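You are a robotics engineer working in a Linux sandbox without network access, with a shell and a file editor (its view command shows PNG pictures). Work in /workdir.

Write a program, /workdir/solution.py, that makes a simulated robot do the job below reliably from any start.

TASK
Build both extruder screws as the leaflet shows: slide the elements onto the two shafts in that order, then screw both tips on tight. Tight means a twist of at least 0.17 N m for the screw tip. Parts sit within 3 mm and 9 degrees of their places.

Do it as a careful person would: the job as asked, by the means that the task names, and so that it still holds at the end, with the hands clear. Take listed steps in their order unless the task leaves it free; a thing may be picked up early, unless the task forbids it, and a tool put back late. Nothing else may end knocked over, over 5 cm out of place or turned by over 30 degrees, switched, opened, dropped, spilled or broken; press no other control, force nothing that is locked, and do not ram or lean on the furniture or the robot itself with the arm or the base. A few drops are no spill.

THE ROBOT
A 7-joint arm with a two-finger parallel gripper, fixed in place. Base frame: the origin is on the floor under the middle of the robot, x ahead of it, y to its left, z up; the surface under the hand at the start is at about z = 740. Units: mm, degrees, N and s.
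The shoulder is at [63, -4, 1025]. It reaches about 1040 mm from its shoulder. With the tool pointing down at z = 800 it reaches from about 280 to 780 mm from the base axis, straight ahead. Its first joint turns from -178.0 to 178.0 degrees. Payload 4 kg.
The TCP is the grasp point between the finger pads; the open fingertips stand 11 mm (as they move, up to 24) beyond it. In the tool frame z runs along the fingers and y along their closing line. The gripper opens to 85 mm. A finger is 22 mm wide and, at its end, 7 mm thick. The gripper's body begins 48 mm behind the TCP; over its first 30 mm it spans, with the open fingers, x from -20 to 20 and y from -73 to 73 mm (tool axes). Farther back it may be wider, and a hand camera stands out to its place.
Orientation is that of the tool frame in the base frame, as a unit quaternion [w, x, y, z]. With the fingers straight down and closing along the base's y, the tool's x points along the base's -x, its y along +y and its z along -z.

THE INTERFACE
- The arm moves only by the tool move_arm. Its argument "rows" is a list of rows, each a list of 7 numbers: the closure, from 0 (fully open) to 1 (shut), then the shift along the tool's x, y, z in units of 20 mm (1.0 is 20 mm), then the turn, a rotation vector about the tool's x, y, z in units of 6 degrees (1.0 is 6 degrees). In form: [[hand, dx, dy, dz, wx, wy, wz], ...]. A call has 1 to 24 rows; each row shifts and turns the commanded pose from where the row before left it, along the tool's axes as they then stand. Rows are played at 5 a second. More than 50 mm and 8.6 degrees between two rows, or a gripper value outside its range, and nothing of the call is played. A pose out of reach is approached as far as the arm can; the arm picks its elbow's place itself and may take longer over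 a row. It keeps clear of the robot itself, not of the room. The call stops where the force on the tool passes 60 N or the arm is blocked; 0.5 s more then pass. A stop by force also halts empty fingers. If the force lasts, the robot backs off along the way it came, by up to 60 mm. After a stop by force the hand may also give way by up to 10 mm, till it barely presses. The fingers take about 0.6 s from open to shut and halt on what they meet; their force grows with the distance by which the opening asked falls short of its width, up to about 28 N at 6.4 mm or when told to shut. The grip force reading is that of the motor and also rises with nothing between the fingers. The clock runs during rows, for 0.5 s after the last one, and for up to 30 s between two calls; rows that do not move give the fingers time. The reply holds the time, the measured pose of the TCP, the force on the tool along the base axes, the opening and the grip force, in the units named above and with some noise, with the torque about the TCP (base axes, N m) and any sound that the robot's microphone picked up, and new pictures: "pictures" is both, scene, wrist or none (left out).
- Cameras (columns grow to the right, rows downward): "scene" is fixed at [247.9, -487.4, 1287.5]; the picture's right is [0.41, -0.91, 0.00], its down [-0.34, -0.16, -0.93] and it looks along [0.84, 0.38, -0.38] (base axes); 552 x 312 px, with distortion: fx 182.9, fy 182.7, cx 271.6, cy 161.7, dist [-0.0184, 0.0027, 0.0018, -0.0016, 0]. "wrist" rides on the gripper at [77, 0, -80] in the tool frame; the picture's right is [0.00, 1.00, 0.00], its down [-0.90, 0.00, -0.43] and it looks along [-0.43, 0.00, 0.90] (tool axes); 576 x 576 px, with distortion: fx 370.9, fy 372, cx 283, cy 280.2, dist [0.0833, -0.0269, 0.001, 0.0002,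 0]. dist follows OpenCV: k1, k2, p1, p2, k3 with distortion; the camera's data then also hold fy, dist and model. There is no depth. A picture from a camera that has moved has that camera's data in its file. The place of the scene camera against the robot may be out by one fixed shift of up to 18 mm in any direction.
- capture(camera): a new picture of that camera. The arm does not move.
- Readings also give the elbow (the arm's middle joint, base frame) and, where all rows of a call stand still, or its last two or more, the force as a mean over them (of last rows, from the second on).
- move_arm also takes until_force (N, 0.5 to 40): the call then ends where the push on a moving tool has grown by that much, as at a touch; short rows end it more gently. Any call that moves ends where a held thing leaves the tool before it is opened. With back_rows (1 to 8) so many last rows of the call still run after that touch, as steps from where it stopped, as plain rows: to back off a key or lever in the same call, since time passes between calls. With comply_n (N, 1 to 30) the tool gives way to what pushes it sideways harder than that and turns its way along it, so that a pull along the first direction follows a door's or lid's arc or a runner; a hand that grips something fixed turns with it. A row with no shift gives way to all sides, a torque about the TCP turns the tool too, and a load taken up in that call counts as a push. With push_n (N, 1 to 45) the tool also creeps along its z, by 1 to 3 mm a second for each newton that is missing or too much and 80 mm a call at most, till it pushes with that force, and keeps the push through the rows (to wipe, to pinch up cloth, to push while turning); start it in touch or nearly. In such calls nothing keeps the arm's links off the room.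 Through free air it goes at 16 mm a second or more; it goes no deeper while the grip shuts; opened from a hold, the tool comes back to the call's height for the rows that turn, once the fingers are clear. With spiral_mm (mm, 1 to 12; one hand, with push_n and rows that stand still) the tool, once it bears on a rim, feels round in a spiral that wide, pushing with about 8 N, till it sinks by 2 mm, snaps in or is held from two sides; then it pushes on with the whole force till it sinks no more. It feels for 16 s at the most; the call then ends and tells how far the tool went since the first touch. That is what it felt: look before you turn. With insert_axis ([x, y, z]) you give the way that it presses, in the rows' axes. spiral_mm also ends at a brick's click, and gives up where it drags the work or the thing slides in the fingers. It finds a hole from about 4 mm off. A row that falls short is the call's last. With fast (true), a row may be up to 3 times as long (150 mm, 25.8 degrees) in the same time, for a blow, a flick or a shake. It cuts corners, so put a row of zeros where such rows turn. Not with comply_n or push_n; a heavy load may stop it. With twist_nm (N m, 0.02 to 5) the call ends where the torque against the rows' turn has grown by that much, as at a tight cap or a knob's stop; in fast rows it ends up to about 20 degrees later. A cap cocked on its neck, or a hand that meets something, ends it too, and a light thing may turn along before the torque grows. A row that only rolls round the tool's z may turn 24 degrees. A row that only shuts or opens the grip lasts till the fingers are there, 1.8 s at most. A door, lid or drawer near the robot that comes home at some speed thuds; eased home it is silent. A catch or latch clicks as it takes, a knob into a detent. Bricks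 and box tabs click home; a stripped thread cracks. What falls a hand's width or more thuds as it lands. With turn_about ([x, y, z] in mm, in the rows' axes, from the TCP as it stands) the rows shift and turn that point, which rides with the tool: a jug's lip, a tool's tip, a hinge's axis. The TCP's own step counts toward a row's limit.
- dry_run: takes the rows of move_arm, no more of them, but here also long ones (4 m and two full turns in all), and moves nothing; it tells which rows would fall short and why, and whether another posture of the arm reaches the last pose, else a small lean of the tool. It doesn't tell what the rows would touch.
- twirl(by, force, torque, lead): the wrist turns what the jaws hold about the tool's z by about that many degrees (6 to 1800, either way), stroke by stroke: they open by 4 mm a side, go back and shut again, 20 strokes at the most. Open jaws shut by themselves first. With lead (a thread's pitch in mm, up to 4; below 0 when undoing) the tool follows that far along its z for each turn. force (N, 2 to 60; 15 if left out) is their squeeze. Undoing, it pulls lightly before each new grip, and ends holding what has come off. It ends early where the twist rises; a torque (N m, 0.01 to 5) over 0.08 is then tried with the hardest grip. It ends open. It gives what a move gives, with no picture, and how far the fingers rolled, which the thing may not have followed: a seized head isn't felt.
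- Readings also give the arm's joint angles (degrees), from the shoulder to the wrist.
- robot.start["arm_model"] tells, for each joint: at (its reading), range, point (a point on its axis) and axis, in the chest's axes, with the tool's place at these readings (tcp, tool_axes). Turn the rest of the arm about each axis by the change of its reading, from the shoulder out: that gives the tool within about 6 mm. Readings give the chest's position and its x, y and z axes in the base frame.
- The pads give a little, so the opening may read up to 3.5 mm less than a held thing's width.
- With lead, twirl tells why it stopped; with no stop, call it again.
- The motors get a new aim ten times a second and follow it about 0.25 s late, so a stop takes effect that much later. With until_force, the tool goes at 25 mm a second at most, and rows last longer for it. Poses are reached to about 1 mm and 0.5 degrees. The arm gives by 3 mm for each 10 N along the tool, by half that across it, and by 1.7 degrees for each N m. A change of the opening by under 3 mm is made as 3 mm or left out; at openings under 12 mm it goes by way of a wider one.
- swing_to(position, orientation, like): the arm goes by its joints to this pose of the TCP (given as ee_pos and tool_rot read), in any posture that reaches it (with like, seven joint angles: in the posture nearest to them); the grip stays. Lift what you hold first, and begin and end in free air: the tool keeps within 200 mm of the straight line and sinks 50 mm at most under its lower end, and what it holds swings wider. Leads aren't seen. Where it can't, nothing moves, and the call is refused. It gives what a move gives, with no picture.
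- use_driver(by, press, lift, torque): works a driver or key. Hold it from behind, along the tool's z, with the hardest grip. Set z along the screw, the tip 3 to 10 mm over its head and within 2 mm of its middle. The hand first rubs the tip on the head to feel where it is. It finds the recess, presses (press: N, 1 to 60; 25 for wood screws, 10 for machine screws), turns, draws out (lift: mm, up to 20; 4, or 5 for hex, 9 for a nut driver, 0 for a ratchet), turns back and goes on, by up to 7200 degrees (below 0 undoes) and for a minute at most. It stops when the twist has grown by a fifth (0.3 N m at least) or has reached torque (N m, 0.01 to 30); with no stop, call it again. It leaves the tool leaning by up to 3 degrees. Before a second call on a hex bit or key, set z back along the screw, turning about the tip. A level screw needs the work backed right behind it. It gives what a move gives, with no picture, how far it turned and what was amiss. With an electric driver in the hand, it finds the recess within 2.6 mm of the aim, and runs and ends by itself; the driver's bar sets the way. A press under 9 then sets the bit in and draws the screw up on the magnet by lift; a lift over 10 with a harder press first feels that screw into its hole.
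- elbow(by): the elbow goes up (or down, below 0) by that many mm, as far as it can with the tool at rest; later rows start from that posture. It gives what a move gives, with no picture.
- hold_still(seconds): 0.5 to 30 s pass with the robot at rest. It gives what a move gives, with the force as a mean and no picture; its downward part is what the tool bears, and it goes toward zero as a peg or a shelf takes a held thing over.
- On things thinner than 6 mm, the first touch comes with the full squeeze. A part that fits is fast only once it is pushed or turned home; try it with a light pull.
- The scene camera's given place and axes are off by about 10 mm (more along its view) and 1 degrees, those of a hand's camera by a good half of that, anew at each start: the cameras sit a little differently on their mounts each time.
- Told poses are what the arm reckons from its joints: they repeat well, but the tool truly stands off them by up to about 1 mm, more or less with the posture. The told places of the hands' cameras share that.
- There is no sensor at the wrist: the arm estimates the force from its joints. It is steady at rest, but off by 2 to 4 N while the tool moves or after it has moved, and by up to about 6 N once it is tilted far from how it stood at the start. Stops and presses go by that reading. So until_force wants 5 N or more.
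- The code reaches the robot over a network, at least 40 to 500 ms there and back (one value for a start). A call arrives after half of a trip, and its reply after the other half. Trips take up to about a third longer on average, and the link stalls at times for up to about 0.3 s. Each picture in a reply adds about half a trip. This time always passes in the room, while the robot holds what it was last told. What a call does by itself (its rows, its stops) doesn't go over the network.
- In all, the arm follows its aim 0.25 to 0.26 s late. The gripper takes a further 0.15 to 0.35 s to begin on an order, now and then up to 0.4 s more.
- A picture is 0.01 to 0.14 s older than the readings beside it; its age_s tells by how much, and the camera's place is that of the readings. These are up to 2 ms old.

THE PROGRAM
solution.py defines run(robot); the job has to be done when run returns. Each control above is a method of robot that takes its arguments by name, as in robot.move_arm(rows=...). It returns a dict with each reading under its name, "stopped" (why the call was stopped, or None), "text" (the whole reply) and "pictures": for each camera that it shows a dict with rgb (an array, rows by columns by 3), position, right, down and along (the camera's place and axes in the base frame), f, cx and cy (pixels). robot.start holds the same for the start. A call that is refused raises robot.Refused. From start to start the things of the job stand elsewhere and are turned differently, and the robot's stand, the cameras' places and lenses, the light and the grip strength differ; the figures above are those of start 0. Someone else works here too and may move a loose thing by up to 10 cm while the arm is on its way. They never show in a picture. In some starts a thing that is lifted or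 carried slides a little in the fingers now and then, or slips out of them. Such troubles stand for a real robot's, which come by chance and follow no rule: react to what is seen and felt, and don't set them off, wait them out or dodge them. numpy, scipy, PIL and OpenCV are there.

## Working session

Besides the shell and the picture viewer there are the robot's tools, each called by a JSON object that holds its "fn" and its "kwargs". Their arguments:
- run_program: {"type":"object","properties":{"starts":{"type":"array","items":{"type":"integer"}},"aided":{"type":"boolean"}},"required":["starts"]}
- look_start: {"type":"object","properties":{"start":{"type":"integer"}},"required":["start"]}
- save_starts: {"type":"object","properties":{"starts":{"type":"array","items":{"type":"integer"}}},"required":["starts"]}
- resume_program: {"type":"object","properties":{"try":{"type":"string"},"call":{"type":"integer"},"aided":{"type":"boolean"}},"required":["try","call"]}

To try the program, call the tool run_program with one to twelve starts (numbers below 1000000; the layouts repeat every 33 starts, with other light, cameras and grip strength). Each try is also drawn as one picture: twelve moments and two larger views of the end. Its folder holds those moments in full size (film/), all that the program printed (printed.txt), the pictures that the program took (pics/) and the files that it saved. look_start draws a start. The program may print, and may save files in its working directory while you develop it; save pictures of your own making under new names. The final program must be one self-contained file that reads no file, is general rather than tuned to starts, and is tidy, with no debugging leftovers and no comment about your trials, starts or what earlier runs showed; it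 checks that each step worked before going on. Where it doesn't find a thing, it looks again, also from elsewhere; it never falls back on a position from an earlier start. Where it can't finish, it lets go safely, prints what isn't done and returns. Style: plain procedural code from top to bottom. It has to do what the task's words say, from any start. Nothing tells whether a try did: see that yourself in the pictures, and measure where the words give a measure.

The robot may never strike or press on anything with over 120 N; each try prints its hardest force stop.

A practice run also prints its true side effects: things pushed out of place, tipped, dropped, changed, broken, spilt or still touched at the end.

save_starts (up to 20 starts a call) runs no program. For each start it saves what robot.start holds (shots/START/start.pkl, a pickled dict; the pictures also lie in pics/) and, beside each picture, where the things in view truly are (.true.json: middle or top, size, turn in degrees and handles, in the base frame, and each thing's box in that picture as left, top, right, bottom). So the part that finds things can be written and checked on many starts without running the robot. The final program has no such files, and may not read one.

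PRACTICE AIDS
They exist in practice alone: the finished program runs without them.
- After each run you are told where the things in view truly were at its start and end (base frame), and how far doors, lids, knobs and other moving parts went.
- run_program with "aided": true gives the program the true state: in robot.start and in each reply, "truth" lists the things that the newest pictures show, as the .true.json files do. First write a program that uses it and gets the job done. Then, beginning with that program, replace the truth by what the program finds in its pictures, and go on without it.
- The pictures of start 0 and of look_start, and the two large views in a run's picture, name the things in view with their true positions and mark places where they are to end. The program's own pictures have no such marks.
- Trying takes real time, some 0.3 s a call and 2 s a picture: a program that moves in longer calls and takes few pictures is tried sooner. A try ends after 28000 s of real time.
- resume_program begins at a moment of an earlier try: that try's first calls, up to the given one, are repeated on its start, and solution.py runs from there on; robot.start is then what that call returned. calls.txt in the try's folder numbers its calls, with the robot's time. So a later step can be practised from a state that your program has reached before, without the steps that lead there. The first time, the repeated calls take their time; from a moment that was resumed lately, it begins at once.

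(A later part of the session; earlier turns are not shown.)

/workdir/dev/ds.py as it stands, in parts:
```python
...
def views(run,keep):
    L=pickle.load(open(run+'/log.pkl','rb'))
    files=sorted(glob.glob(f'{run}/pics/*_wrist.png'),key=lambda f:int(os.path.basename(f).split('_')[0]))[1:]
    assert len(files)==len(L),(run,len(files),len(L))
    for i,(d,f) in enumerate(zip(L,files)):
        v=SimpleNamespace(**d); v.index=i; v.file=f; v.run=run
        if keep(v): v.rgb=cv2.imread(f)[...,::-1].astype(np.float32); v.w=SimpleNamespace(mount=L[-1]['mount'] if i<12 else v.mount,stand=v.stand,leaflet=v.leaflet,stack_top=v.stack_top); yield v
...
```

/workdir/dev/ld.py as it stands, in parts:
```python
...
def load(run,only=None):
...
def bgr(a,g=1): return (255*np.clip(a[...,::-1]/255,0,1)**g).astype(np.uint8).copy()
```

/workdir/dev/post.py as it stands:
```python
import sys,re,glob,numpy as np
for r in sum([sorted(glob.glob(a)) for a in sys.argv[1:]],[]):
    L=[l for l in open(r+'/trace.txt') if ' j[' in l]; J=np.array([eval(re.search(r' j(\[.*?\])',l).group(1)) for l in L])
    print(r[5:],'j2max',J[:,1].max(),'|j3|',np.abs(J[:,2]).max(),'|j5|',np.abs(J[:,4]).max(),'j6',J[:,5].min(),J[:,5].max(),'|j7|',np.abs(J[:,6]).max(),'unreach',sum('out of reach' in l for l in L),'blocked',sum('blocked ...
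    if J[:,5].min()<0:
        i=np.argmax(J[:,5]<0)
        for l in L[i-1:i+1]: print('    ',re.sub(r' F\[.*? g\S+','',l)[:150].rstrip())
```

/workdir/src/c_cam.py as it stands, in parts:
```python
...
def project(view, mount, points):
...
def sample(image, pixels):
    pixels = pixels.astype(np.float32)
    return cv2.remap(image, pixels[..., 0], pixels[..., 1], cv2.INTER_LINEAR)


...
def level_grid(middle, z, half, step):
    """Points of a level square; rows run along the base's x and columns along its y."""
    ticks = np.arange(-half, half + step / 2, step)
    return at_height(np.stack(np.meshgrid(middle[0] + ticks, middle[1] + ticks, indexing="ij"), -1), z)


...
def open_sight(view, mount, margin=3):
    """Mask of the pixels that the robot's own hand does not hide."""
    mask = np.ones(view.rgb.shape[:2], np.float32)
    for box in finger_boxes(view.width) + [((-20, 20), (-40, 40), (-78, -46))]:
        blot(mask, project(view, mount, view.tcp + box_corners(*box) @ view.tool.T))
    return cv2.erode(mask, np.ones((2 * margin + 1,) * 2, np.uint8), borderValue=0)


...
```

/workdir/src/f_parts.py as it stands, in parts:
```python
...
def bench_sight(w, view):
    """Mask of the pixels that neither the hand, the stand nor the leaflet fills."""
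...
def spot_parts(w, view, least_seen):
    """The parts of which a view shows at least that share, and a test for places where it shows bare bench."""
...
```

{"fn": "run_program", "kwargs": {"starts": [0,3,5,7,8,9,17,27,29,31], "aided": true}}

```text
start 0: the program ran to its end; ended at 1148 s after 559 calls; force stops 0; side effects: none; picture: runs/035_start0/film.png
truly, at the start (base frame, mm): conveying element middle [577.0, 146.0, 753.0], turned -73.0 degrees; kneading block middle [509.0, 79.0, 750.0], turned 66.0 degrees; reverse element middle [558.0, 296.0, 747.0], turned 42.0 degrees; conveying element middle [617.0, 392.0, 753.0], turned 20.0 degrees; mixing element middle [772.0, 278.0, 748.0], turned -178.0 degrees; kneading block middle [715.0, 39.0, 750.0], turned -53.0 degrees; conveying element middle [658.0, 181.0, 753.0], turned -160.0 degrees; conveying element middle [758.0, -195.0, 753.0], turned -96.0 degrees; kneading block middle [712.0, -46.0, 750.0], turned 178.0 degrees; reverse element middle [612.0, -364.0, 747.0], turned 12.0 degrees; conveying element middle [682.0, -113.0, 753.0], turned 168.0 degrees; mixing element middle [455.0, -29.0, 748.0], turned -31.0 degrees; kneading block middle [513.0, -117.0, 750.0], turned -150.0 degrees; conveying element middle [695.0, -184.0, 753.0], turned -19.0 degrees; screw tip middle [722.0, 174.0, 754.0], turned -36.0 degrees; screw tip middle [419.0, -172.0, 754.0], turned 140.0 degrees
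truly, at the end (base frame, mm): conveying element middle [590.0, -45.0, 789.0], turned 89.0 degrees; kneading block middle [590.0, -45.0, 812.0], turned 89.0 degrees; reverse element middle [590.0, 45.0, 829.0], turned -91.0 degrees; conveying element middle [590.0, 45.0, 911.0], turned -94.0 degrees; mixing element middle [590.0, -45.0, 870.0], turned -154.0 degrees; kneading block middle [590.0, 45.0, 888.0], turned 87.0 degrees; conveying element middle [590.0, 45.0, 789.0], turned 90.0 degrees; conveying element middle [590.0, -45.0, 911.0], turned -94.0 degrees; kneading block middle [590.0, -45.0, 888.0], turned 86.0 degrees; reverse element middle [590.0, -45.0, 829.0], turned 88.0 degrees; conveying element middle [590.0, -45.0, 849.0], turned -93.0 degrees; mixing element middle [590.0, 45.0, 870.0], turned -152.0 degrees; kneading block middle [590.0, 45.0, 812.0], turned 89.0 degrees; conveying element middle [590.0, 45.0, 849.0], turned -92.0 degrees; screw tip middle [590.0, 45.0, 938.0], turned -9.0 degrees; screw tip middle [590.0, -45.0, 938.0], turned 30.0 degrees
Both screws are built and their tips are tight.

start 3: the program ran to its end; ended at 1534 s after 680 calls; force stops 0; side effects: none; picture: runs/035_start3/film.png
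truly, at the start (base frame, mm): conveying element middle [618.0, 262.0, 753.0], turned -70.0 degrees; kneading block middle [462.0, -158.0, 750.0], turned -96.0 degrees; reverse element middle [535.0, 254.0, 747.0], turned 29.0 degrees; conveying element middle [677.0, 138.0, 753.0], turned 88.0 degrees; mixing element middle [476.0, -86.0, 748.0], turned -45.0 degrees; kneading block middle [740.0, 278.0, 750.0], turned 44.0 degrees; conveying element middle [460.0, 113.0, 753.0], turned -131.0 degrees; conveying element middle [698.0, 25.0, 753.0], turned 100.0 degrees; kneading block middle [413.0, -1.0, 750.0], turned 40.0 degrees; reverse element middle [509.0, 167.0, 747.0], turned -175.0 degrees; conveying element middle [624.0, -258.0, 753.0], turned 139.0 degrees; mixing element middle [560.0, -144.0, 748.0], turned -54.0 degrees; kneading block middle [688.0, -176.0, 750.0], turned 162.0 degrees; conveying element middle [685.0, -31.0, 753.0], turned 139.0 degrees; screw tip middle [572.0, 336.0, 754.0], turned -92.0 degrees; screw tip middle [627.0, -57.0, 754.0], turned -168.0 degrees
truly, at the end (base frame, mm): conveying element middle [590.0, 95.0, 789.0], turned -90.0 degrees; kneading block middle [590.0, 5.0, 812.0], turned -91.0 degrees; reverse element middle [590.0, 5.0, 829.0], turned -91.0 degrees; conveying element middle [590.0, 5.0, 911.0], turned 86.0 degrees; mixing element middle [590.0, 95.0, 870.0], turned -154.0 degrees; kneading block middle [590.0, 95.0, 888.0], turned 87.0 degrees; conveying element middle [590.0, 5.0, 849.0], turned -92.0 degrees; conveying element middle [590.0, 95.0, 849.0], turned 88.0 degrees; kneading block middle [590.0, 5.0, 888.0], turned 87.0 degrees; reverse element middle [590.0, 95.0, 829.0], turned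 88.0 degrees; conveying element middle [590.0, 95.0, 911.0], turned -95.0 degrees; mixing element middle [590.0, 5.0, 870.0], turned 28.0 degrees; kneading block middle [590.0, 95.0, 812.0], turned 89.0 degrees; conveying element middle [590.0, 5.0, 789.0], turned 90.0 degrees; screw tip middle [590.0, 95.0, 938.0], turned -122.0 degrees; screw tip middle [590.0, 5.0, 938.0], turned -35.0 degrees
Both screws are built and their tips are tight.

start 5: the program ran to its end; ended at 449 s after 278 calls; force stops 0; side effects: none; picture: runs/035_start5/film.png
truly, at the start (base frame, mm): conveying element middle [542.0, 368.0, 753.0], turned -86.0 degrees; kneading block middle [689.0, 11.0, 750.0], turned 175.0 degrees; reverse element middle [697.0, 289.0, 747.0], turned -129.0 degrees; conveying element middle [467.0, 140.0, 753.0], turned -38.0 degrees; mixing element middle [616.0, 281.0, 748.0], turned 28.0 degrees; kneading block middle [712.0, 224.0, 750.0], turned -43.0 degrees; conveying element middle [604.0, 417.0, 753.0], turned 80.0 degrees; conveying element middle [425.0, -60.0, 753.0], turned 144.0 degrees; kneading block middle [524.0, -41.0, 750.0], turned 21.0 degrees; reverse element middle [602.0, 9.0, 747.0], turned -151.0 degrees; conveying element middle [635.0, 353.0, 753.0], turned 95.0 degrees; mixing element middle [642.0, -144.0, 748.0], turned -65.0 degrees; kneading block middle [679.0, -235.0, 750.0], turned -127.0 degrees; conveying element middle [686.0, 88.0, 753.0], turned 116.0 degrees; screw tip middle [491.0, 341.0, 754.0], turned 18.0 degrees; screw tip middle [413.0, 132.0, 754.0], turned 58.0 degrees
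truly, at the end (base frame, mm): conveying element middle [542.0, 368.0, 753.0], turned -86.0 degrees; kneading block middle [689.0, 11.0, 750.0], turned 175.0 degrees; conveying element middle [590.0, 195.0, 789.0], turned -90.0 degrees; mixing element middle [616.0, 281.0, 748.0], turned 28.0 degrees; kneading block middle [663.0, 364.0, 754.0], turned -142.0 degrees; conveying element middle [639.0, -65.0, 755.0], turned -46.0 degrees; conveying element middle [590.0, 105.0, 789.0], turned -90.0 degrees; kneading block middle [590.0, 105.0, 812.0], turned 90.0 degrees; reverse element middle [590.0, 195.0, 829.0], turned 91.0 degrees; conveying element middle [635.0, 353.0, 753.0], turned 95.0 degrees; mixing element middle [715.0, 25.0, 748.0], turned 180.0 degrees; kneading block middle [590.0, 195.0, 812.0], turned -90.0 degrees; conveying element middle [686.0, 88.0, 753.0], turned 116.0 degrees; screw tip middle [491.0, 341.0, 754.0], turned 18.0 degrees; screw tip middle [645.0, 106.0, 750.0], turned -156.0 degrees; leaflet middle [889.0, 167.0, 873.0], turned -95.0 degrees
Stopped: no reverse part was found within reach.
Not done: reverse on shaft 2; conveying on shaft 1; conveying on shaft 2; mixing on shaft 1; mixing on shaft 2; kneading on shaft 1; kneading on shaft 2; conveying on shaft 1; conveying on shaft 2; tip on shaft 1; tip on shaft 2

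start 7: the program ran to its end; ended at 889 s after 423 calls; force stops 0; side effects: none; picture: runs/035_start7/film.png
truly, at the start (base frame, mm): conveying element middle [716.0, -132.0, 753.0], turned 42.0 degrees; kneading block middle [741.0, 287.0, 750.0], turned -116.0 degrees; reverse element middle [665.0, 313.0, 747.0], turned 131.0 degrees; conveying element middle [748.0, 159.0, 753.0], turned -134.0 degrees; mixing element middle [484.0, 36.0, 748.0], turned -92.0 degrees; kneading block middle [779.0, -33.0, 750.0], turned 162.0 degrees; conveying element middle [538.0, -44.0, 753.0], turned 117.0 degrees; conveying element middle [551.0, -116.0, 753.0], turned -78.0 degrees; kneading block middle [583.0, -209.0, 750.0], turned -90.0 degrees; reverse element middle [463.0, -185.0, 747.0], turned 19.0 degrees; conveying element middle [687.0, -324.0, 753.0], turned 78.0 degrees; mixing element middle [598.0, 111.0, 748.0], turned 29.0 degrees; kneading block middle [772.0, -142.0, 750.0], turned 74.0 degrees; conveying element middle [548.0, -360.0, 753.0], turned -73.0 degrees; screw tip middle [621.0, 164.0, 754.0], turned -34.0 degrees; screw tip middle [697.0, -267.0, 754.0], turned -28.0 degrees
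truly, at the end (base frame, mm): conveying element middle [716.0, -132.0, 753.0], turned 42.0 degrees; reverse element middle [640.0, -95.0, 829.0], turned 90.0 degrees; conveying element middle [640.0, -5.0, 789.0], turned 90.0 degrees; mixing element middle [640.0, -5.0, 870.0], turned 149.0 degrees; kneading block middle [640.0, -5.0, 812.0], turned 90.0 degrees; conveying element middle [640.0, -95.0, 789.0], turned 90.0 degrees; conveying element middle [640.0, -5.0, 849.0], turned -90.0 degrees; kneading block middle [640.0, -95.0, 812.0], turned -90.0 degrees; reverse element middle [640.0, -5.0, 829.0], turned -92.0 degrees; conveying element middle [477.0, -50.0, 753.0], turned 69.0 degrees; mixing element middle [700.0, -64.0, 755.0], turned -88.0 degrees; kneading block middle [640.0, -5.0, 888.0], turned 90.0 degrees; conveying element middle [640.0, -95.0, 849.0], turned -90.0 degrees; screw tip middle [452.0, 113.0, 754.0], turned -158.0 degrees; screw tip middle [697.0, -267.0, 754.0], turned -28.0 degrees; leaflet middle [942.0, -112.0, 873.0], turned -89.0 degrees
Stopped: no kneading part was found within reach.
Not done: kneading on shaft 2; conveying on shaft 1; conveying on shaft 2; tip on shaft 1; tip on shaft 2

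start 8: the program ran to its end; ended at 698 s after 398 calls; force stops 0; side effects: ext knead15 on the floor; ext knead15 does not stay where it was left; picture: runs/035_start8/film.png
truly, at the start (base frame, mm): conveying element middle [492.0, 45.0, 753.0], turned -118.0 degrees; kneading block middle [520.0, 144.0, 750.0], turned 142.0 degrees; reverse element middle [574.0, 224.0, 747.0], turned 69.0 degrees; conveying element middle [382.0, 207.0, 753.0], turned 170.0 degrees; mixing element middle [683.0, 158.0, 748.0], turned 17.0 degrees; kneading block middle [560.0, 362.0, 750.0], turned 15.0 degrees; conveying element middle [557.0, -195.0, 753.0], turned 178.0 degrees; conveying element middle [511.0, -248.0, 753.0], turned 124.0 degrees; kneading block middle [495.0, -38.0, 750.0], turned -14.0 degrees; reverse element middle [540.0, -115.0, 747.0], turned -160.0 degrees; conveying element middle [507.0, -332.0, 753.0], turned -154.0 degrees; mixing element middle [725.0, 70.0, 748.0], turned -26.0 degrees; kneading block middle [715.0, -260.0, 750.0], turned 155.0 degrees; conveying element middle [643.0, -172.0, 753.0], turned -28.0 degrees; screw tip middle [712.0, -47.0, 754.0], turned 80.0 degrees; screw tip middle [661.0, -17.0, 754.0], turned 43.0 degrees
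truly, at the end (base frame, mm): conveying element middle [590.0, -45.0, 849.0], turned -90.0 degrees; kneading block middle [590.0, 45.0, 888.0], turned -90.0 degrees; reverse element middle [590.0, -45.0, 829.0], turned 91.0 degrees; conveying element middle [382.0, 207.0, 753.0], turned 170.0 degrees; mixing element middle [590.0, 45.0, 870.0], turned -30.0 degrees; kneading block middle [590.0, 45.0, 812.0], turned -90.0 degrees; conveying element middle [590.0, 45.0, 789.0], turned 90.0 degrees; conveying element middle [590.0, -45.0, 789.0], turned -90.0 degrees; kneading block middle [590.0, -45.0, 812.0], turned 90.0 degrees; reverse element middle [590.0, 45.0, 829.0], turned 90.0 degrees; conveying element middle [590.0, 45.0, 849.0], turned -90.0 degrees; mixing element middle [590.0, -45.0, 870.0], turned 29.0 degrees; conveying element middle [596.0, -214.0, 753.0], turned -28.0 degrees; screw tip middle [712.0, -47.0, 754.0], turned 80.0 degrees; screw tip middle [679.0, -130.0, 752.0], turned -59.0 degrees
Stopped: no kneading part was found within reach.
Not done: kneading on shaft 2; conveying on shaft 1; conveying on shaft 2; tip on shaft 1; tip on shaft 2

start 9: the program ran to its end; ended at 946 s after 499 calls; force stops 0; side effects: ext tip1 on the floor; picture: runs/035_start9/film.png
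truly, at the start (base frame, mm): conveying element middle [638.0, 181.0, 753.0], turned 159.0 degrees; kneading block middle [541.0, -211.0, 750.0], turned 51.0 degrees; reverse element middle [663.0, 97.0, 747.0], turned 79.0 degrees; conveying element middle [487.0, 42.0, 753.0], turned -162.0 degrees; mixing element middle [540.0, -12.0, 748.0], turned -61.0 degrees; kneading block middle [495.0, 212.0, 750.0], turned 102.0 degrees; conveying element middle [717.0, 127.0, 753.0], turned 156.0 degrees; conveying element middle [727.0, -212.0, 753.0], turned 177.0 degrees; kneading block middle [743.0, -40.0, 750.0], turned -152.0 degrees; reverse element middle [776.0, 43.0, 747.0], turned -49.0 degrees; conveying element middle [573.0, 40.0, 753.0], turned 177.0 degrees; mixing element middle [797.0, -95.0, 748.0], turned -154.0 degrees; kneading block middle [649.0, -186.0, 750.0], turned -147.0 degrees; conveying element middle [684.0, -410.0, 753.0], turned 50.0 degrees; screw tip middle [743.0, 336.0, 754.0], turned -151.0 degrees; screw tip middle [794.0, -275.0, 754.0], turned 5.0 degrees
truly, at the end (base frame, mm): conveying element middle [640.0, -5.0, 789.0], turned 89.0 degrees; kneading block middle [640.0, -5.0, 888.0], turned 87.0 degrees; reverse element middle [640.0, -5.0, 829.0], turned 88.0 degrees; conveying element middle [640.0, -95.0, 849.0], turned -90.0 degrees; mixing element middle [640.0, -95.0, 870.0], turned -90.0 degrees; kneading block middle [640.0, -95.0, 812.0], turned 90.0 degrees; conveying element middle [640.0, -5.0, 849.0], turned 87.0 degrees; conveying element middle [640.0, -95.0, 789.0], turned -90.0 degrees; kneading block middle [640.0, -5.0, 812.0], turned 89.0 degrees; reverse element middle [640.0, -95.0, 829.0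], turned 90.0 degrees; conveying element middle [640.0, -5.0, 911.0], turned -94.0 degrees; mixing element middle [640.0, -5.0, 870.0], turned -152.0 degrees; kneading block middle [640.0, -95.0, 888.0], turned -91.0 degrees; conveying element middle [640.0, -95.0, 911.0], turned 90.0 degrees; screw tip middle [640.0, -5.0, 938.0], turned -126.0 degrees; leaflet middle [955.0, -93.0, 873.0], turned -87.0 degrees
Stopped: no tip part was found within reach.
Not done: tip on shaft 2

start 17: the program ran to its end; ended at 1143 s after 570 calls; force stops 0; side effects: none; picture: runs/035_start17/film.png
truly, at the start (base frame, mm): conveying element middle [459.0, 408.0, 753.0], turned 54.0 degrees; kneading block middle [450.0, 115.0, 750.0], turned 112.0 degrees; reverse element middle [544.0, 420.0, 747.0], turned -165.0 degrees; conveying element middle [589.0, 314.0, 753.0], turned -105.0 degrees; mixing element middle [668.0, -18.0, 748.0], turned -138.0 degrees; kneading block middle [687.0, 69.0, 750.0], turned -15.0 degrees; conveying element middle [422.0, 272.0, 753.0], turned -87.0 degrees; conveying element middle [612.0, 193.0, 753.0], turned 96.0 degrees; kneading block middle [590.0, -154.0, 750.0], turned 135.0 degrees; reverse element middle [515.0, -100.0, 747.0], turned -124.0 degrees; conveying element middle [616.0, 99.0, 753.0], turned 166.0 degrees; mixing element middle [426.0, -59.0, 748.0], turned 164.0 degrees; kneading block middle [350.0, 40.0, 750.0], turned 51.0 degrees; conveying element middle [535.0, -320.0, 753.0], turned 141.0 degrees; screw tip middle [644.0, 261.0, 754.0], turned -92.0 degrees; screw tip middle [371.0, -169.0, 754.0], turned 118.0 degrees
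truly, at the end (base frame, mm): conveying element middle [540.0, 95.0, 789.0], turned -91.0 degrees; kneading block middle [540.0, 5.0, 812.0], turned 88.0 degrees; reverse element middle [540.0, 5.0, 829.0], turned 87.0 degrees; conveying element middle [540.0, 5.0, 849.0], turned -93.0 degrees; mixing element middle [540.0, 5.0, 870.0], turned 146.0 degrees; kneading block middle [540.0, 5.0, 887.0], turned 85.0 degrees; conveying element middle [540.0, 5.0, 789.0], turned -92.0 degrees; conveying element middle [540.0, 95.0, 911.0], turned -95.0 degrees; kneading block middle [540.0, 95.0, 812.0], turned 87.0 degrees; reverse element middle [540.0, 95.0, 829.0], turned 88.0 degrees; conveying element middle [540.0, 5.0, 910.0], turned 85.0 degrees; mixing element middle [540.0, 95.0, 870.0], turned -153.0 degrees; kneading block middle [540.0, 95.0, 888.0], turned 86.0 degrees; conveying element middle [540.0, 95.0, 849.0], turned 90.0 degrees; screw tip middle [540.0, 5.0, 937.0], turned -115.0 degrees; screw tip middle [540.0, 95.0, 938.0], turned -124.0 degrees
Both screws are built and their tips are tight.

start 27: the program ran to its end; ended at 1547 s after 699 calls; force stops 0; side effects: none; picture: runs/035_start27/film.png
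truly, at the start (base frame, mm): conveying element middle [407.0, 190.0, 753.0], turned -4.0 degrees; kneading block middle [366.0, -190.0, 750.0], turned -89.0 degrees; reverse element middle [435.0, 95.0, 747.0], turned 166.0 degrees; conveying element middle [685.0, 115.0, 753.0], turned 105.0 degrees; mixing element middle [642.0, -125.0, 748.0], turned -14.0 degrees; kneading block middle [593.0, 208.0, 750.0], turned 18.0 degrees; conveying element middle [659.0, -39.0, 753.0], turned 122.0 degrees; conveying element middle [598.0, -358.0, 753.0], turned -100.0 degrees; kneading block middle [611.0, -207.0, 750.0], turned 136.0 degrees; reverse element middle [450.0, -378.0, 747.0], turned -57.0 degrees; conveying element middle [619.0, 127.0, 753.0], turned 134.0 degrees; mixing element middle [443.0, -69.0, 748.0], turned 125.0 degrees; kneading block middle [711.0, -330.0, 750.0], turned -69.0 degrees; conveying element middle [535.0, -257.0, 753.0], turned 155.0 degrees; screw tip middle [556.0, 99.0, 754.0], turned -151.0 degrees; screw tip middle [387.0, -109.0, 754.0], turned -110.0 degrees
truly, at the end (base frame, mm): conveying element middle [540.0, -5.0, 911.0], turned 87.0 degrees; kneading block middle [540.0, -5.0, 888.0], turned -93.0 degrees; reverse element middle [540.0, -5.0, 829.0], turned -92.0 degrees; conveying element middle [540.0, -5.0, 849.0], turned 88.0 degrees; mixing element middle [540.0, -5.0, 870.0], turned 27.0 degrees; kneading block middle [540.0, -95.0, 812.0], turned 89.0 degrees; conveying element middle [540.0, -5.0, 789.0], turned 90.0 degrees; conveying element middle [540.0, -95.0, 911.0], turned -95.0 degrees; kneading block middle [540.0, -5.0, 812.0], turned 89.0 degrees; reverse element middle [540.0, -95.0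, 829.0], turned -92.0 degrees; conveying element middle [540.0, -95.0, 789.0], turned 90.0 degrees; mixing element middle [540.0, -95.0, 870.0], turned -34.0 degrees; kneading block middle [540.0, -95.0, 888.0], turned 86.0 degrees; conveying element middle [540.0, -95.0, 849.0], turned -92.0 degrees; screw tip middle [540.0, -95.0, 938.0], turned 67.0 degrees; screw tip middle [540.0, -5.0, 938.0], turned -48.0 degrees
Both screws are built and their tips are tight.

start 29: the program ran to its end; ended at 1358 s after 617 calls; force stops 0; side effects: none; picture: runs/035_start29/film.png
truly, at the start (base frame, mm): conveying element middle [661.0, 138.0, 753.0], turned 17.0 degrees; kneading block middle [767.0, -108.0, 750.0], turned 88.0 degrees; reverse element middle [649.0, 255.0, 747.0], turned -126.0 degrees; conveying element middle [475.0, 36.0, 753.0], turned 3.0 degrees; mixing element middle [743.0, -52.0, 748.0], turned 151.0 degrees; kneading block middle [811.0, 176.0, 750.0], turned 159.0 degrees; conveying element middle [420.0, 150.0, 753.0], turned -56.0 degrees; conveying element middle [516.0, -282.0, 753.0], turned -131.0 degrees; kneading block middle [589.0, -295.0, 750.0], turned -139.0 degrees; reverse element middle [624.0, 89.0, 747.0], turned 179.0 degrees; conveying element middle [679.0, -209.0, 753.0], turned -109.0 degrees; mixing element middle [671.0, -303.0, 748.0], turned 105.0 degrees; kneading block middle [504.0, -104.0, 750.0], turned -36.0 degrees; conveying element middle [553.0, 2.0, 753.0], turned -122.0 degrees; screw tip middle [479.0, 94.0, 754.0], turned 67.0 degrees; screw tip middle [554.0, -174.0, 754.0], turned -72.0 degrees
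truly, at the end (base frame, mm): conveying element middle [640.0, -5.0, 789.0], turned -92.0 degrees; kneading block middle [640.0, -5.0, 812.0], turned 88.0 degrees; reverse element middle [640.0, -5.0, 829.0], turned 88.0 degrees; conveying element middle [640.0, -95.0, 789.0], turned 89.0 degrees; mixing element middle [640.0, -5.0, 870.0], turned 84.0 degrees; kneading block middle [640.0, -95.0, 888.0], turned -94.0 degrees; conveying element middle [640.0, -5.0, 849.0], turned -93.0 degrees; conveying element middle [640.0, -95.0, 849.0], turned -93.0 degrees; kneading block middle [640.0, -5.0, 888.0], turned -95.0 degrees; reverse element middle [640.0, -95.0, 829.0], turned -92.0 degrees; conveying element middle [640.0, -95.0, 911.0], turned 86.0 degrees; mixing element middle [640.0, -95.0, 870.0], turned -152.0 degrees; kneading block middle [640.0, -95.0, 812.0], turned 89.0 degrees; conveying element middle [640.0, -5.0, 910.0], turned -96.0 degrees; screw tip middle [640.0, -95.0, 938.0], turned 13.0 degrees; screw tip middle [640.0, -5.0, 937.0], turned -54.0 degrees
Both screws are built and their tips are tight.

start 31: the program ran to its end; ended at 1087 s after 583 calls; force stops 0; side effects: none; picture: runs/035_start31/film.png
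truly, at the start (base frame, mm): conveying element middle [417.0, 168.0, 753.0], turned 162.0 degrees; kneading block middle [499.0, 250.0, 750.0], turned -108.0 degrees; reverse element middle [596.0, 233.0, 747.0], turned -132.0 degrees; conveying element middle [749.0, 75.0, 753.0], turned -25.0 degrees; mixing element middle [676.0, 19.0, 748.0], turned -68.0 degrees; kneading block middle [727.0, 152.0, 750.0], turned -70.0 degrees; conveying element middle [704.0, 242.0, 753.0], turned -52.0 degrees; conveying element middle [398.0, 5.0, 753.0], turned 149.0 degrees; kneading block middle [383.0, -62.0, 750.0], turned 79.0 degrees; reverse element middle [723.0, -120.0, 747.0], turned 82.0 degrees; conveying element middle [479.0, 146.0, 753.0], turned -174.0 degrees; mixing element middle [716.0, -210.0, 748.0], turned 27.0 degrees; kneading block middle [438.0, -181.0, 750.0], turned -32.0 degrees; conveying element middle [580.0, -156.0, 753.0], turned 64.0 degrees; screw tip middle [694.0, 356.0, 754.0], turned -56.0 degrees; screw tip middle [671.0, -73.0, 754.0], turned -1.0 degrees
truly, at the end (base frame, mm): conveying element middle [590.0, 5.0, 789.0], turned -90.0 degrees; kneading block middle [590.0, 5.0, 812.0], turned -90.0 degrees; reverse element middle [590.0, 5.0, 829.0], turned 88.0 degrees; conveying element middle [590.0, 95.0, 911.0], turned 85.0 degrees; mixing element middle [590.0, 95.0, 870.0], turned 150.0 degrees; kneading block middle [590.0, 95.0, 888.0], turned -89.0 degrees; conveying element middle [590.0, 5.0, 849.0], turned -90.0 degrees; kneading block middle [590.0, 5.0, 888.0], turned 90.0 degrees; reverse element middle [590.0, 95.0, 829.0], turned 91.0 degrees; conveying element middle [590.0, 95.0, 789.0], turned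 90.0 degrees; mixing element middle [590.0, 5.0, 870.0], turned -90.0 degrees; kneading block middle [590.0, 95.0, 812.0], turned -91.0 degrees; conveying element middle [590.0, 96.0, 849.0], turned 90.0 degrees; screw tip middle [694.0, 356.0, 754.0], turned -56.0 degrees; screw tip middle [474.0, 194.0, 754.0], turned 41.0 degrees; leaflet middle [895.0, -42.0, 873.0], turned -89.0 degrees
Stopped: no conveying part was found within reach.
Not done: conveying on shaft 2; tip on shaft 1; tip on shaft 2
```

```bash
cd /workdir && for s in 0 3 5 7 8 9 17 27 29 31; do echo == $s; grep -h DROPPED runs/035_start$s/trace.txt | cut -c14-170; done; python3 dev/post.py 'runs/035_*' | grep -v '^  '
```

```text
== 0
mixing leaflet [ 777. -140.] [([771.0, -139.0, 748.0], 0)]
reverse plate [557.  84.] [([573.0, 76.0, 763.0], 180)]
conveying side [644. -73.] [([684.0, -65.0, 753.0], 180), ([707.0, -142.0, 753.0], 0)]
kneading part [527.  88.] [([507.0, 76.0, 750.0], 0)]
tip leaflet [784. 192.] [([722.0, 174.0, 754.0], 0), ([752.0, 180.0, 750.0], 121)]
== 3
conveying leaflet [794. -74.] [([723.0, -77.0, 753.0], 180)]
tip plate [568.  55.] []
kneading side [543.  -4.] []
reverse part [451.  91.] [([419.0, 28.0, 755.0], 90), ([509.0, 167.0, 747.0], 0)]
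mixing leaflet [789.  -4.] [([763.0, 5.0, 748.0], 180)]
== 5
tip leaflet [779. 122.] []
conveying plate [621.  73.] [([623.0, 112.0, 771.0], 90), ([686.0, 88.0, 753.0], 0)]
reverse side [640. 132.] []
kneading part [590. 284.] [([663.0, 364.0, 754.0], 90)]
mixing leaflet [783.  21.] [([715.0, 25.0, 748.0], 180)]
== 7
mixing leaflet [840.  57.] [([836.0, 54.0, 756.0], 53)]
conveying plate [617. -52.] [([538.0, -44.0, 753.0], 0), ([551.0, -116.0, 753.0], 0), ([607.0, -68.0, 769.0], 180)]
tip side [581.  14.] []
kneading part [863. 116.] []
== 8
reverse leaflet [815. -16.] [([795.0, -13.0, 747.0], 180)]
conveying plate [621. -75.] [([620.0, -76.0, 769.0], 0)]
tip side [648. -59.] [([712.0, -47.0, 754.0], 0), ([679.0, -130.0, 752.0], 90)]
kneading part [ 538. -185.] []
mixing leaflet [822. 153.] [([713.0, 154.0, 748.0], 0)]
== 9
conveying leaflet [836.  36.] [([834.0, 13.0, 753.0], 180)]
mixing plate [673. -48.] [([752.0, -119.0, 748.0], 0)]
tip side [ 588. -138.] []
kneading part [768. 323.] []
reverse leaflet [ 844. -100.] [([844.0, -116.0, 747.0], 0)]
== 17
tip leaflet [726. -68.] []
reverse plate [509.  48.] [([512.0, 41.0, 763.0], 0)]
kneading side [488.   5.] []
mixing part [627. 264.] [([536.0, 282.0, 748.0], 180)]
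conveying leaflet [729. -27.] [([721.0, -119.0, 755.0], 90)]
== 27
tip leaflet [ 758. -135.] []
reverse plate [568. -54.] [([624.0, -119.0, 755.0], 49)]
conveying side [485. -31.] []
mixing part [378. -43.] []
kneading leaflet [ 755. -234.] [([725.0, -213.0, 750.0], 180)]
== 29
reverse leaflet [ 814. -194.] [([795.0, -192.0, 747.0], 0)]
conveying plate [612. -48.] [([619.0, -33.0, 769.0], 0), ([553.0, 2.0, 753.0], 0)]
kneading side [589.  28.] []
mixing part [469.  48.] []
tip leaflet [814. -68.] []
== 31
reverse leaflet [ 787. -104.] [([784.0, -125.0, 747.0], 0), ([723.0, -120.0, 747.0], 0)]
mixing plate [623. 132.] [([709.0, 92.0, 748.0], 180)]
tip part [402. 171.] [([474.0, 194.0, 754.0], 0)]
conveying leaflet [793.  23.] [([749.0, 75.0, 753.0], 0), ([740.0, 20.0, 753.0], 180)]
035_start0 j2max 77 |j3| 85 |j5| 60 j6 -1 90 |j7| 150 unreach 0 blocked 0 thud 4
035_start17 j2max 76 |j3| 91 |j5| 63 j6 -28 107 |j7| 136 unreach 0 blocked 0 thud 4
035_start27 j2max 88 |j3| 117 |j5| 61 j6 -20 95 |j7| 161 unreach 0 blocked 0 thud 4
035_start29 j2max 74 |j3| 103 |j5| 55 j6 -25 96 |j7| 163 unreach 0 blocked 0 thud 3
035_start3 j2max 73 |j3| 94 |j5| 65 j6 1 102 |j7| 168 unreach 0 blocked 0 thud 3
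035_start31 j2max 75 |j3| 84 |j5| 52 j6 0 100 |j7| 146 unreach 0 blocked 0 thud 4
035_start5 j2max 72 |j3| 80 |j5| 40 j6 -1 101 |j7| 122 unreach 0 blocked 0 thud 4
035_start7 j2max 80 |j3| 84 |j5| 45 j6 -26 86 |j7| 119 unreach 0 blocked 0 thud 5
035_start8 j2max 67 |j3| 85 |j5| 50 j6 4 89 |j7| 126 unreach 0 blocked 0 thud 4
035_start9 j2max 78 |j3| 80 |j5| 55 j6 0 95 |j7| 116 unreach 0 blocked 0 thud 5
```

```bash
cd /workdir && for s in 0 3 5 7 8 9 17 27 29 31; do echo == $s; awk '/HARNESS END/{f=1} f' runs/035_start$s/trace.txt | grep -E '# (inspect_part askew(1|0 axis[0-9-])|pick None|pick .*direct0)' | sed -E 's/np.float64//g; s/\.0([],])/\1/g; s/(axis-?[0-9]+)\.[0-9]+/\1/' | cut -c6-120 | awk '/^pick/{print p " => " $0; p=""; next} {p=$0}' | head -24; done 2>&1 | cut -c1-170
```

```text
== 0
inspect_part askew0 axis12 TRUE [('kneading', [466, 195, 755], 90)] => pick h12 t-32->58 back0.0 cost2.0 direct0
inspect_part askew1 axisNone TRUE [('reverse', [573, 76, 763], 180)] => pick h-52 t43->43 back0.0 cost19.5 direct0
 => pick h5 t28->28 back0.0 cost14.8 direct0
inspect_part askew0 axis220 TRUE [('tip', [752, 180, 750], 121)] => pick h40 t35->-40 back-6.0 cost3.3 direct0
== 3
inspect_part askew0 axis60 TRUE [('reverse', [419, 28, 755], 90)] => pick h70 t-20->62 back0.0 cost7.4 direct0
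 => pick h39 t43->-40 back0.0 cost2.1 direct0
inspect_part askew0 axis56 TRUE [('mixing', [613, -172, 755], 90)] => pick h56 t43->-40 back-0.0 cost2.3 direct0
 => pick h39 t43->-40 back0.0 cost2.1 direct0
inspect_part askew0 axis56 TRUE [('mixing', [616, -173, 755], 90)] => pick h56 t43->-40 back-0.0 cost2.3 direct0
inspect_part askew0 axis176 TRUE [('kneading', [351, -9, 755], 90)] => pick h83 t35->35 back0.0 cost14.7 direct0
inspect_part askew0 axis144 TRUE [('kneading', [451, -95, 755], 90)] => pick h-36 t-32->58 back0.0 cost2.0 direct0
 => pick h-14 t-32->58 back0.0 cost2.0 direct0
inspect_part askew0 axis104 TRUE [('kneading', [453, -106, 755], 90)] => pick h-76 t-32->58 back0.0 cost2.1 direct0
inspect_part askew0 axis128 TRUE [('tip', [753, 41, 750], 121)] => pick h-52 t43->-40 back-6.0 cost2.1 direct0
== 5
inspect_part askew1 axisNone TRUE [('conveying', [624, 111, 771], 90), ('tip', [645, 106, 750], 121)] => pick h12 t-20->-20 back-0.0 cost31.0 direct0
 => pick None
== 7
inspect_part askew1 axisNone TRUE [('conveying', [607, -68, 769], 180)] => pick h-27 t43->43 back0.0 cost26.4 direct0
 => pick None
== 8
inspect_part askew1 axisNone TRUE [('conveying', [620, -76, 769], 0)] => pick h-58 t-20->-20 back-4.0 cost18.8 direct0
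 => pick None
== 9
 => pick h1 t35->35 back0.0 cost14.0 direct0
== 17
inspect_part askew1 axisNone TRUE [('reverse', [512, 41, 763], 0)] => pick h-20 t35->35 back4.0 cost31.4 direct0
 => pick h87 t-32->58 back0.0 cost2.1 direct0
inspect_part askew0 axis152 TRUE [('mixing', [545, 293, 755], 90)] => pick h-28 t-32->58 back0.0 cost2.3 direct0
inspect_part askew1 axisNone TRUE [('conveying', [721, -119, 755], 90)] => pick h34 t35->35 back0.0 cost14.0 direct0
inspect_part askew0 axis-72 TRUE [('conveying', [602, -233, 755], 90)] => pick h-78 t43->-40 back0.0 cost2.5 direct0
== 27
 => pick None
 => pick None
inspect_part askew1 axisNone TRUE [('reverse', [624, -119, 755], 49)] => pick h-37 t0->0 back0.0 cost20.7 direct0
inspect_part askew0 axis40 TRUE [('mixing', [399, 101, 755], 90)] => pick h40 t-32->58 back0.0 cost2.2 direct0
inspect_part askew1 axisNone TRUE [] => pick None
inspect_part askew1 axisNone TRUE [] => pick None
 => pick h20 t-32->58 back0.0 cost2.0 direct0
inspect_part askew0 axis128 TRUE [('mixing', [513, 156, 755], 90)] => pick h-52 t-32->58 back0.0 cost2.3 direct0
 => pick h-93 t43->-40 back0.0 cost2.1 direct0
inspect_part askew0 axis72 TRUE [('kneading', [519, -348, 755], 90)] => pick h-108 t43->-40 back-0.0 cost2.3 direct0
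inspect_part askew0 axis24 TRUE [('tip', [669, -239, 752], 90)] => pick h24 t0->62 back6.0 cost6.7 direct0
== 29
 => pick None
 => pick None
inspect_part askew1 axisNone TRUE [] => pick None
inspect_part askew1 axisNone TRUE [] => pick None
inspect_part askew1 axisNone TRUE [('conveying', [619, -33, 769], 0)] => pick h17 t43->43 back4.0 cost32.0 direct0
 => pick None
inspect_part askew0 axis140 TRUE [('mixing', [672, 267, 755], 90)] => pick h-40 t43->-40 back0.0 cost2.2 direct0
inspect_part askew0 axis48 TRUE [('kneading', [522, -19, 755], 90)] => pick h48 t43->-40 back0.0 cost3.5 direct0
inspect_part askew1 axisNone TRUE [] => pick None
 => pick h-26 t-32->58 back0.0 cost2.0 direct0
inspect_part askew0 axis124 TRUE [('kneading', [467, -13, 755], 90)] => pick h-56 t-32->58 back0.0 cost2.1 direct0
 => pick h4 t-10->-10 back-4.0 cost22.4 direct0
== 31
 => pick h-28 t43->-40 back0.0 cost2.1 direct0
inspect_part askew0 axis100 TRUE [('mixing', [584, 259, 755], 90)] => pick h100 t28->-40 back-0.0 cost5.3 direct0
inspect_part askew1 axisNone TRUE [] => pick None
inspect_part askew1 axisNone TRUE [] => pick None
inspect_part askew1 axisNone TRUE [] => pick None
inspect_part askew1 axisNone TRUE [] => pick None
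inspect_part askew1 axisNone TRUE [] => pick None
inspect_part askew1 axisNone TRUE [] => pick None
 => pick None
inspect_part askew1 axisNone TRUE [] => pick None
inspect_part askew1 axisNone TRUE [] => pick None
inspect_part askew1 axisNone TRUE [] => pick None
inspect_part askew1 axisNone TRUE [] => pick None
inspect_part askew1 axisNone TRUE [] => pick None
inspect_part askew1 axisNone TRUE [] => pick None
inspect_part askew1 axisNone TRUE [] => pick None
```

```bash
cd /workdir && for s in 27 29 31; do echo == $s; grep -B12 'inspect_part askew1 axisNone TRUE \[\]' runs/035_start$s/trace.txt | grep choose_part | cut -c17-; done; ls runs/035_start31/film | head -20; python3 - <<'EOF'
import cv2,numpy as np,glob
ims=[]
for s in (5,7,31):
    f=sorted(glob.glob(f'/workdir/runs/035_start{s}/film/*'))
    im=cv2.imread(f'/workdir/runs/035_start{s}/film.png'); print(im.shape,f[-3:])
EOF
```

```text
== 27
 mixing [229. 654.] doubt2.3 h6 t35->35 back0.0 cost0.6 direct1
 mixing [320. 654.] doubt1.9 h3 t28->28 back0.0 cost2.0 direct1
== 29
 mixing [ 277. -205.] doubt6.0 h-128 t35->35 back0.0 cost0.6 direct1
 mixing [ 277. -205.] doubt6.0 h42 t35->35 back0.0 cost14.6 direct0
 kneading [273. -97.] doubt4.8 h-124 t35->35 back0.0 cost1.4 direct1
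== 31
 conveying [408. 754.] doubt5.1 h65 t35->35 back0.0 cost0.0 direct1
 conveying [408. 754.] doubt5.1 h30 t35->35 back0.0 cost16.3 direct0
 conveying [645.  77.] doubt11.8 h-3 t-10->-10 back-8.0 cost28.0 direct0
 conveying [645.  77.] doubt11.8 h-3 t-10->-10 back-8.0 cost34.0 direct0
 conveying [447. 751.] doubt6.5 h33 t35->35 back4.0 cost7.2 direct1
 conveying [447. 751.] doubt6.5 h33 t43->43 back4.0 cost26.8 direct0
 conveying [445. 749.] doubt6.5 h33 t35->35 back4.0 cost18.4 direct1
 conveying [644.  79.] doubt12.1 h-2 t-20->-20 back-8.0 cost42.7 direct0
 conveying [442. 749.] doubt6.5 h43 t35->35 back4.0 cost35.8 direct0
 conveying [644.  79.] doubt12.1 h3 t-10->-10 back-8.0 cost46.9 direct0
 conveying [442. 749.] doubt6.5 h28 t52->52 back4.0 cost38.5 direct0
 conveying [644.  79.] doubt12.1 h-2 t-10->-10 back-8.0 cost52.4 direct0
 conveying [644.  79.] doubt12.1 h-2 t-20->-20 back-8.0 cost57.2 direct0
00_0s.png
01_40s.png
02_77s.png
03_133s.png
04_186s.png
05_264s.png
06_370s.png
07_515s.png
08_672s.png
09_829s.png
10_969s.png
11_1087s.png
(1000, 1280, 3) ['/workdir/runs/035_start5/film/09_307s.png', '/workdir/runs/035_start5/film/10_381s.png', '/workdir/runs/035_start5/film/11_449s.png']
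(1000, 1280, 3) ['/workdir/runs/035_start7/film/09_701s.png', '/workdir/runs/035_start7/film/10_778s.png', '/workdir/runs/035_start7/film/11_889s.png']
(1000, 1280, 3) ['/workdir/runs/035_start31/film/09_829s.png', '/workdir/runs/035_start31/film/10_969s.png', '/workdir/runs/035_start31/film/11_1087s.png']
```

View /workdir/runs/035_start31/film.png

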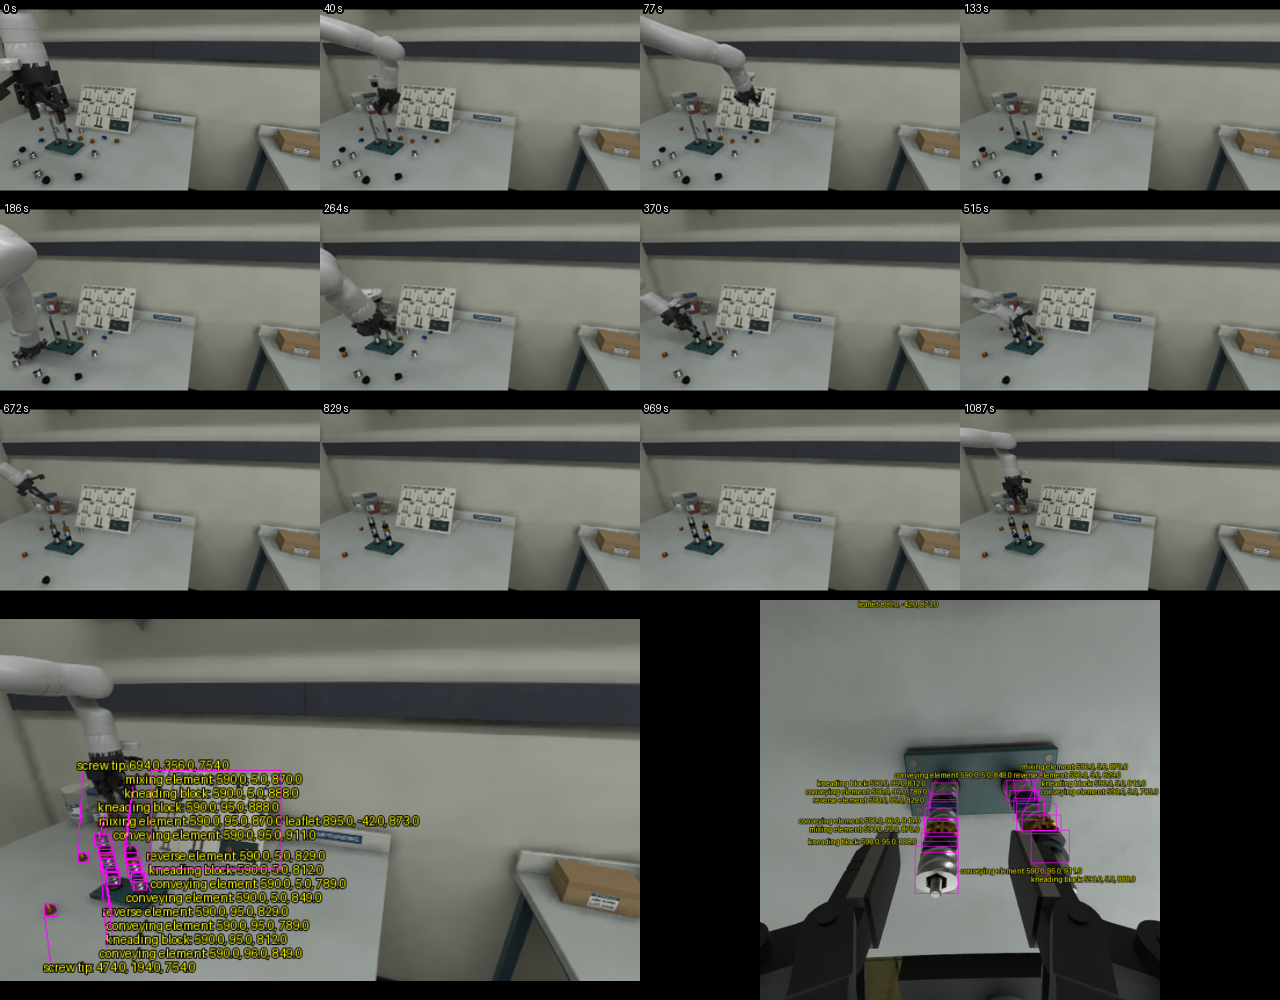

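```bash
cd /workdir && python3 - <<'EOF'
import sys; sys.path.insert(0,'/workdir/dev')
from ds import *
for s,kind in ((31,'conveying element'),(5,'reverse element'),(7,'kneading block')):
    L=pickle.load(open(f'runs/035_start{s}/log.pkl','rb')); seen={}
    for i,d in enumerate(L):
        for t in d['truth']:
            if t['name']==kind and t['centre'][2]<785: seen.setdefault((tuple(t['centre']),t['tilt']),[]).append(i)
    print(s,len(L),[(np.array(k[0]).astype(int).tolist(),k[1],v[0],v[-1]) for k,v in seen.items()])
ims=[]
for s,P in ((27,[(229,654),(320,654)]),(29,[(277,-205),(273,-97)]),(31,[(408,754),(445,750),(645,77)])):
    run=f'runs/035_start{s}'
    for p in P:
        for v in views(run,lambda v:v.tag[0]=='pick' and v.tcp[2]>950 and np.linalg.norm(v.tcp[:2]-p)<25):
            ims.append(cv2.resize(bgr(v.rgb),(320,320),interpolation=cv2.INTER_AREA)); break
while len(ims)<8: ims.append(ims[0]*0)
cv2.imwrite('dev/o.png',np.vstack([np.hstack(ims[:4]),np.hstack(ims[4:8])]))
EOF
```

```text
31 135 [([417, 168, 753], 0, 0, 21), ([749, 75, 753], 0, 0, 85), ([704, 242, 753], 0, 0, 24), ([398, 5, 753], 0, 0, 56), ([479, 146, 753], 0, 0, 28), ([580, -156, 753], 0, 0, 52), ([416, 168, 753], 0, 22, 32), ([740, 20, 753], 180, 25, 59), ([223, 20, 60], 90, 57, 134)]
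5 85 [([697, 289, 747], 0, 0, 19), ([602, 9, 747], 0, 0, 45), ([800, 360, 754], 90, 20, 84)]
7 116 [([741, 287, 750], 0, 0, 22), ([779, -33, 750], 0, 0, 36), ([583, -209, 750], 0, 0, 40), ([772, -142, 750], 0, 0, 81), ([924, 528, 754], 90, 23, 115)]
```

View /workdir/dev/o.png

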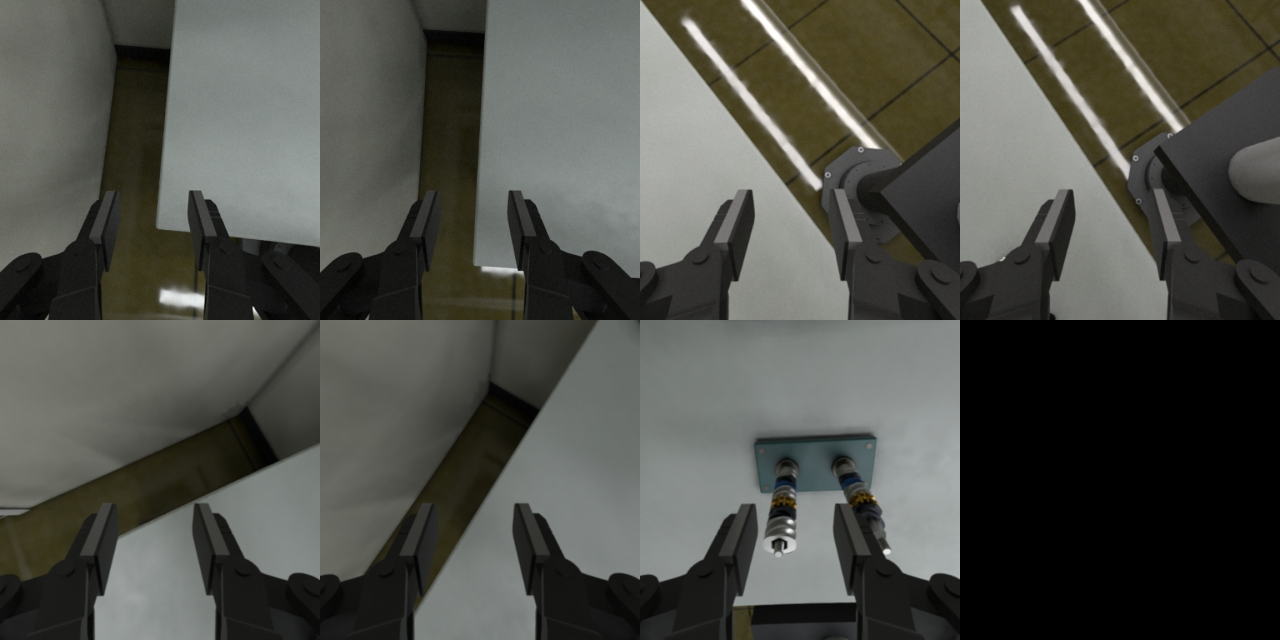

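```bash
cd /workdir && grep -A8 'VIEW 56 ' runs/035_start31/trace.txt | sed -E 's/ F\[[^]]*\] Tz\S+//; s/ j\[[^]]*\]//; s/ r[0-9.]+ / /' | cut -c1-150; python3 - <<'EOF'
import sys; sys.path.insert(0,'/workdir/dev')
from ds import *
ims=[]
for run,p,lo in (('runs/035_start5',(800,360),46),('runs/035_start17',(721,-119),26),('runs/035_start9',(844,-116),26),('runs/035_start7',(836,54),13),('runs/034_start24',(743,-86),85)):
    n=0
    for v in views(run,lambda v:v.index>=lo and v.tcp[2]>950 and v.leaflet is not None and np.linalg.norm(v.place[:2]-p)<330 and any(np.linalg.norm(np.array(t['centre'][:2])-p)<3 for t in v.truth)):
        px=project(v,v.w.mount,level_grid(p,753,50,.55))
        if sample(open_sight(v,v.w.mount),px).mean()<.9: continue
        im=bgr(sample(v.rgb,px),.8); m=sample(bench_sight(v.w,v),px)>.5
        cv2.drawContours(im,cv2.findContours(m.astype(np.uint8),cv2.RETR_LIST,cv2.CHAIN_APPROX_NONE)[0],-1,(0,0,255),1)
        S=[(q.kind[:3],round(np.linalg.norm(q.xy-p))) for q in spot_parts(v.w,v,.55)[0] if np.linalg.norm(q.xy-p)<25]
        cv2.putText(im,'%d %s'%(v.index,S),(2,12),0,.42,(0,0,255),1); ims.append(im); n+=1
        if n==6: break
    while len(ims)%6: ims.append(ims[0]*0)
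cv2.imwrite('dev/o.png',np.vstack([np.hstack(ims[i:i+6]) for i in range(0,len(ims),6)]))
EOF
```

```text
235 VIEW 56 pick<fit_part 
   # measure conveying [398.1   3.5] z740.0 -> [398.8   3.5] yaw148.0 c0.23 s0.39  TRUE [('conveying', [398.0, 5.0, 753.0], 149.0, 0)]
236  pick<fit_part t458.8 [397.4, 10.0, 768.3] h-74 t35 w42.2 g0.1 {'until_force': 8}  
237  set_opening<pick t460.4 [397.6, 10.2, 768.5] h-74 t35 w28.2 g43.7   
238  rise<pick t462.1 [396.8, 10.4, 991.7] h-74 t35 w0.0 g35.4  stopped in row 5: the held thing left the tool; the commanded pose is now the measured
   # pick h-74 t35->35 back0.0 cost0.5 direct1
239  travel<look_from_above t465.4 [442.6, 10.5, 1091.1] h2 t-8 w0.0 g35.5   ['heard: thud']
240 VIEW 57 look_from_above<search 
   # spot_on_plate []
```

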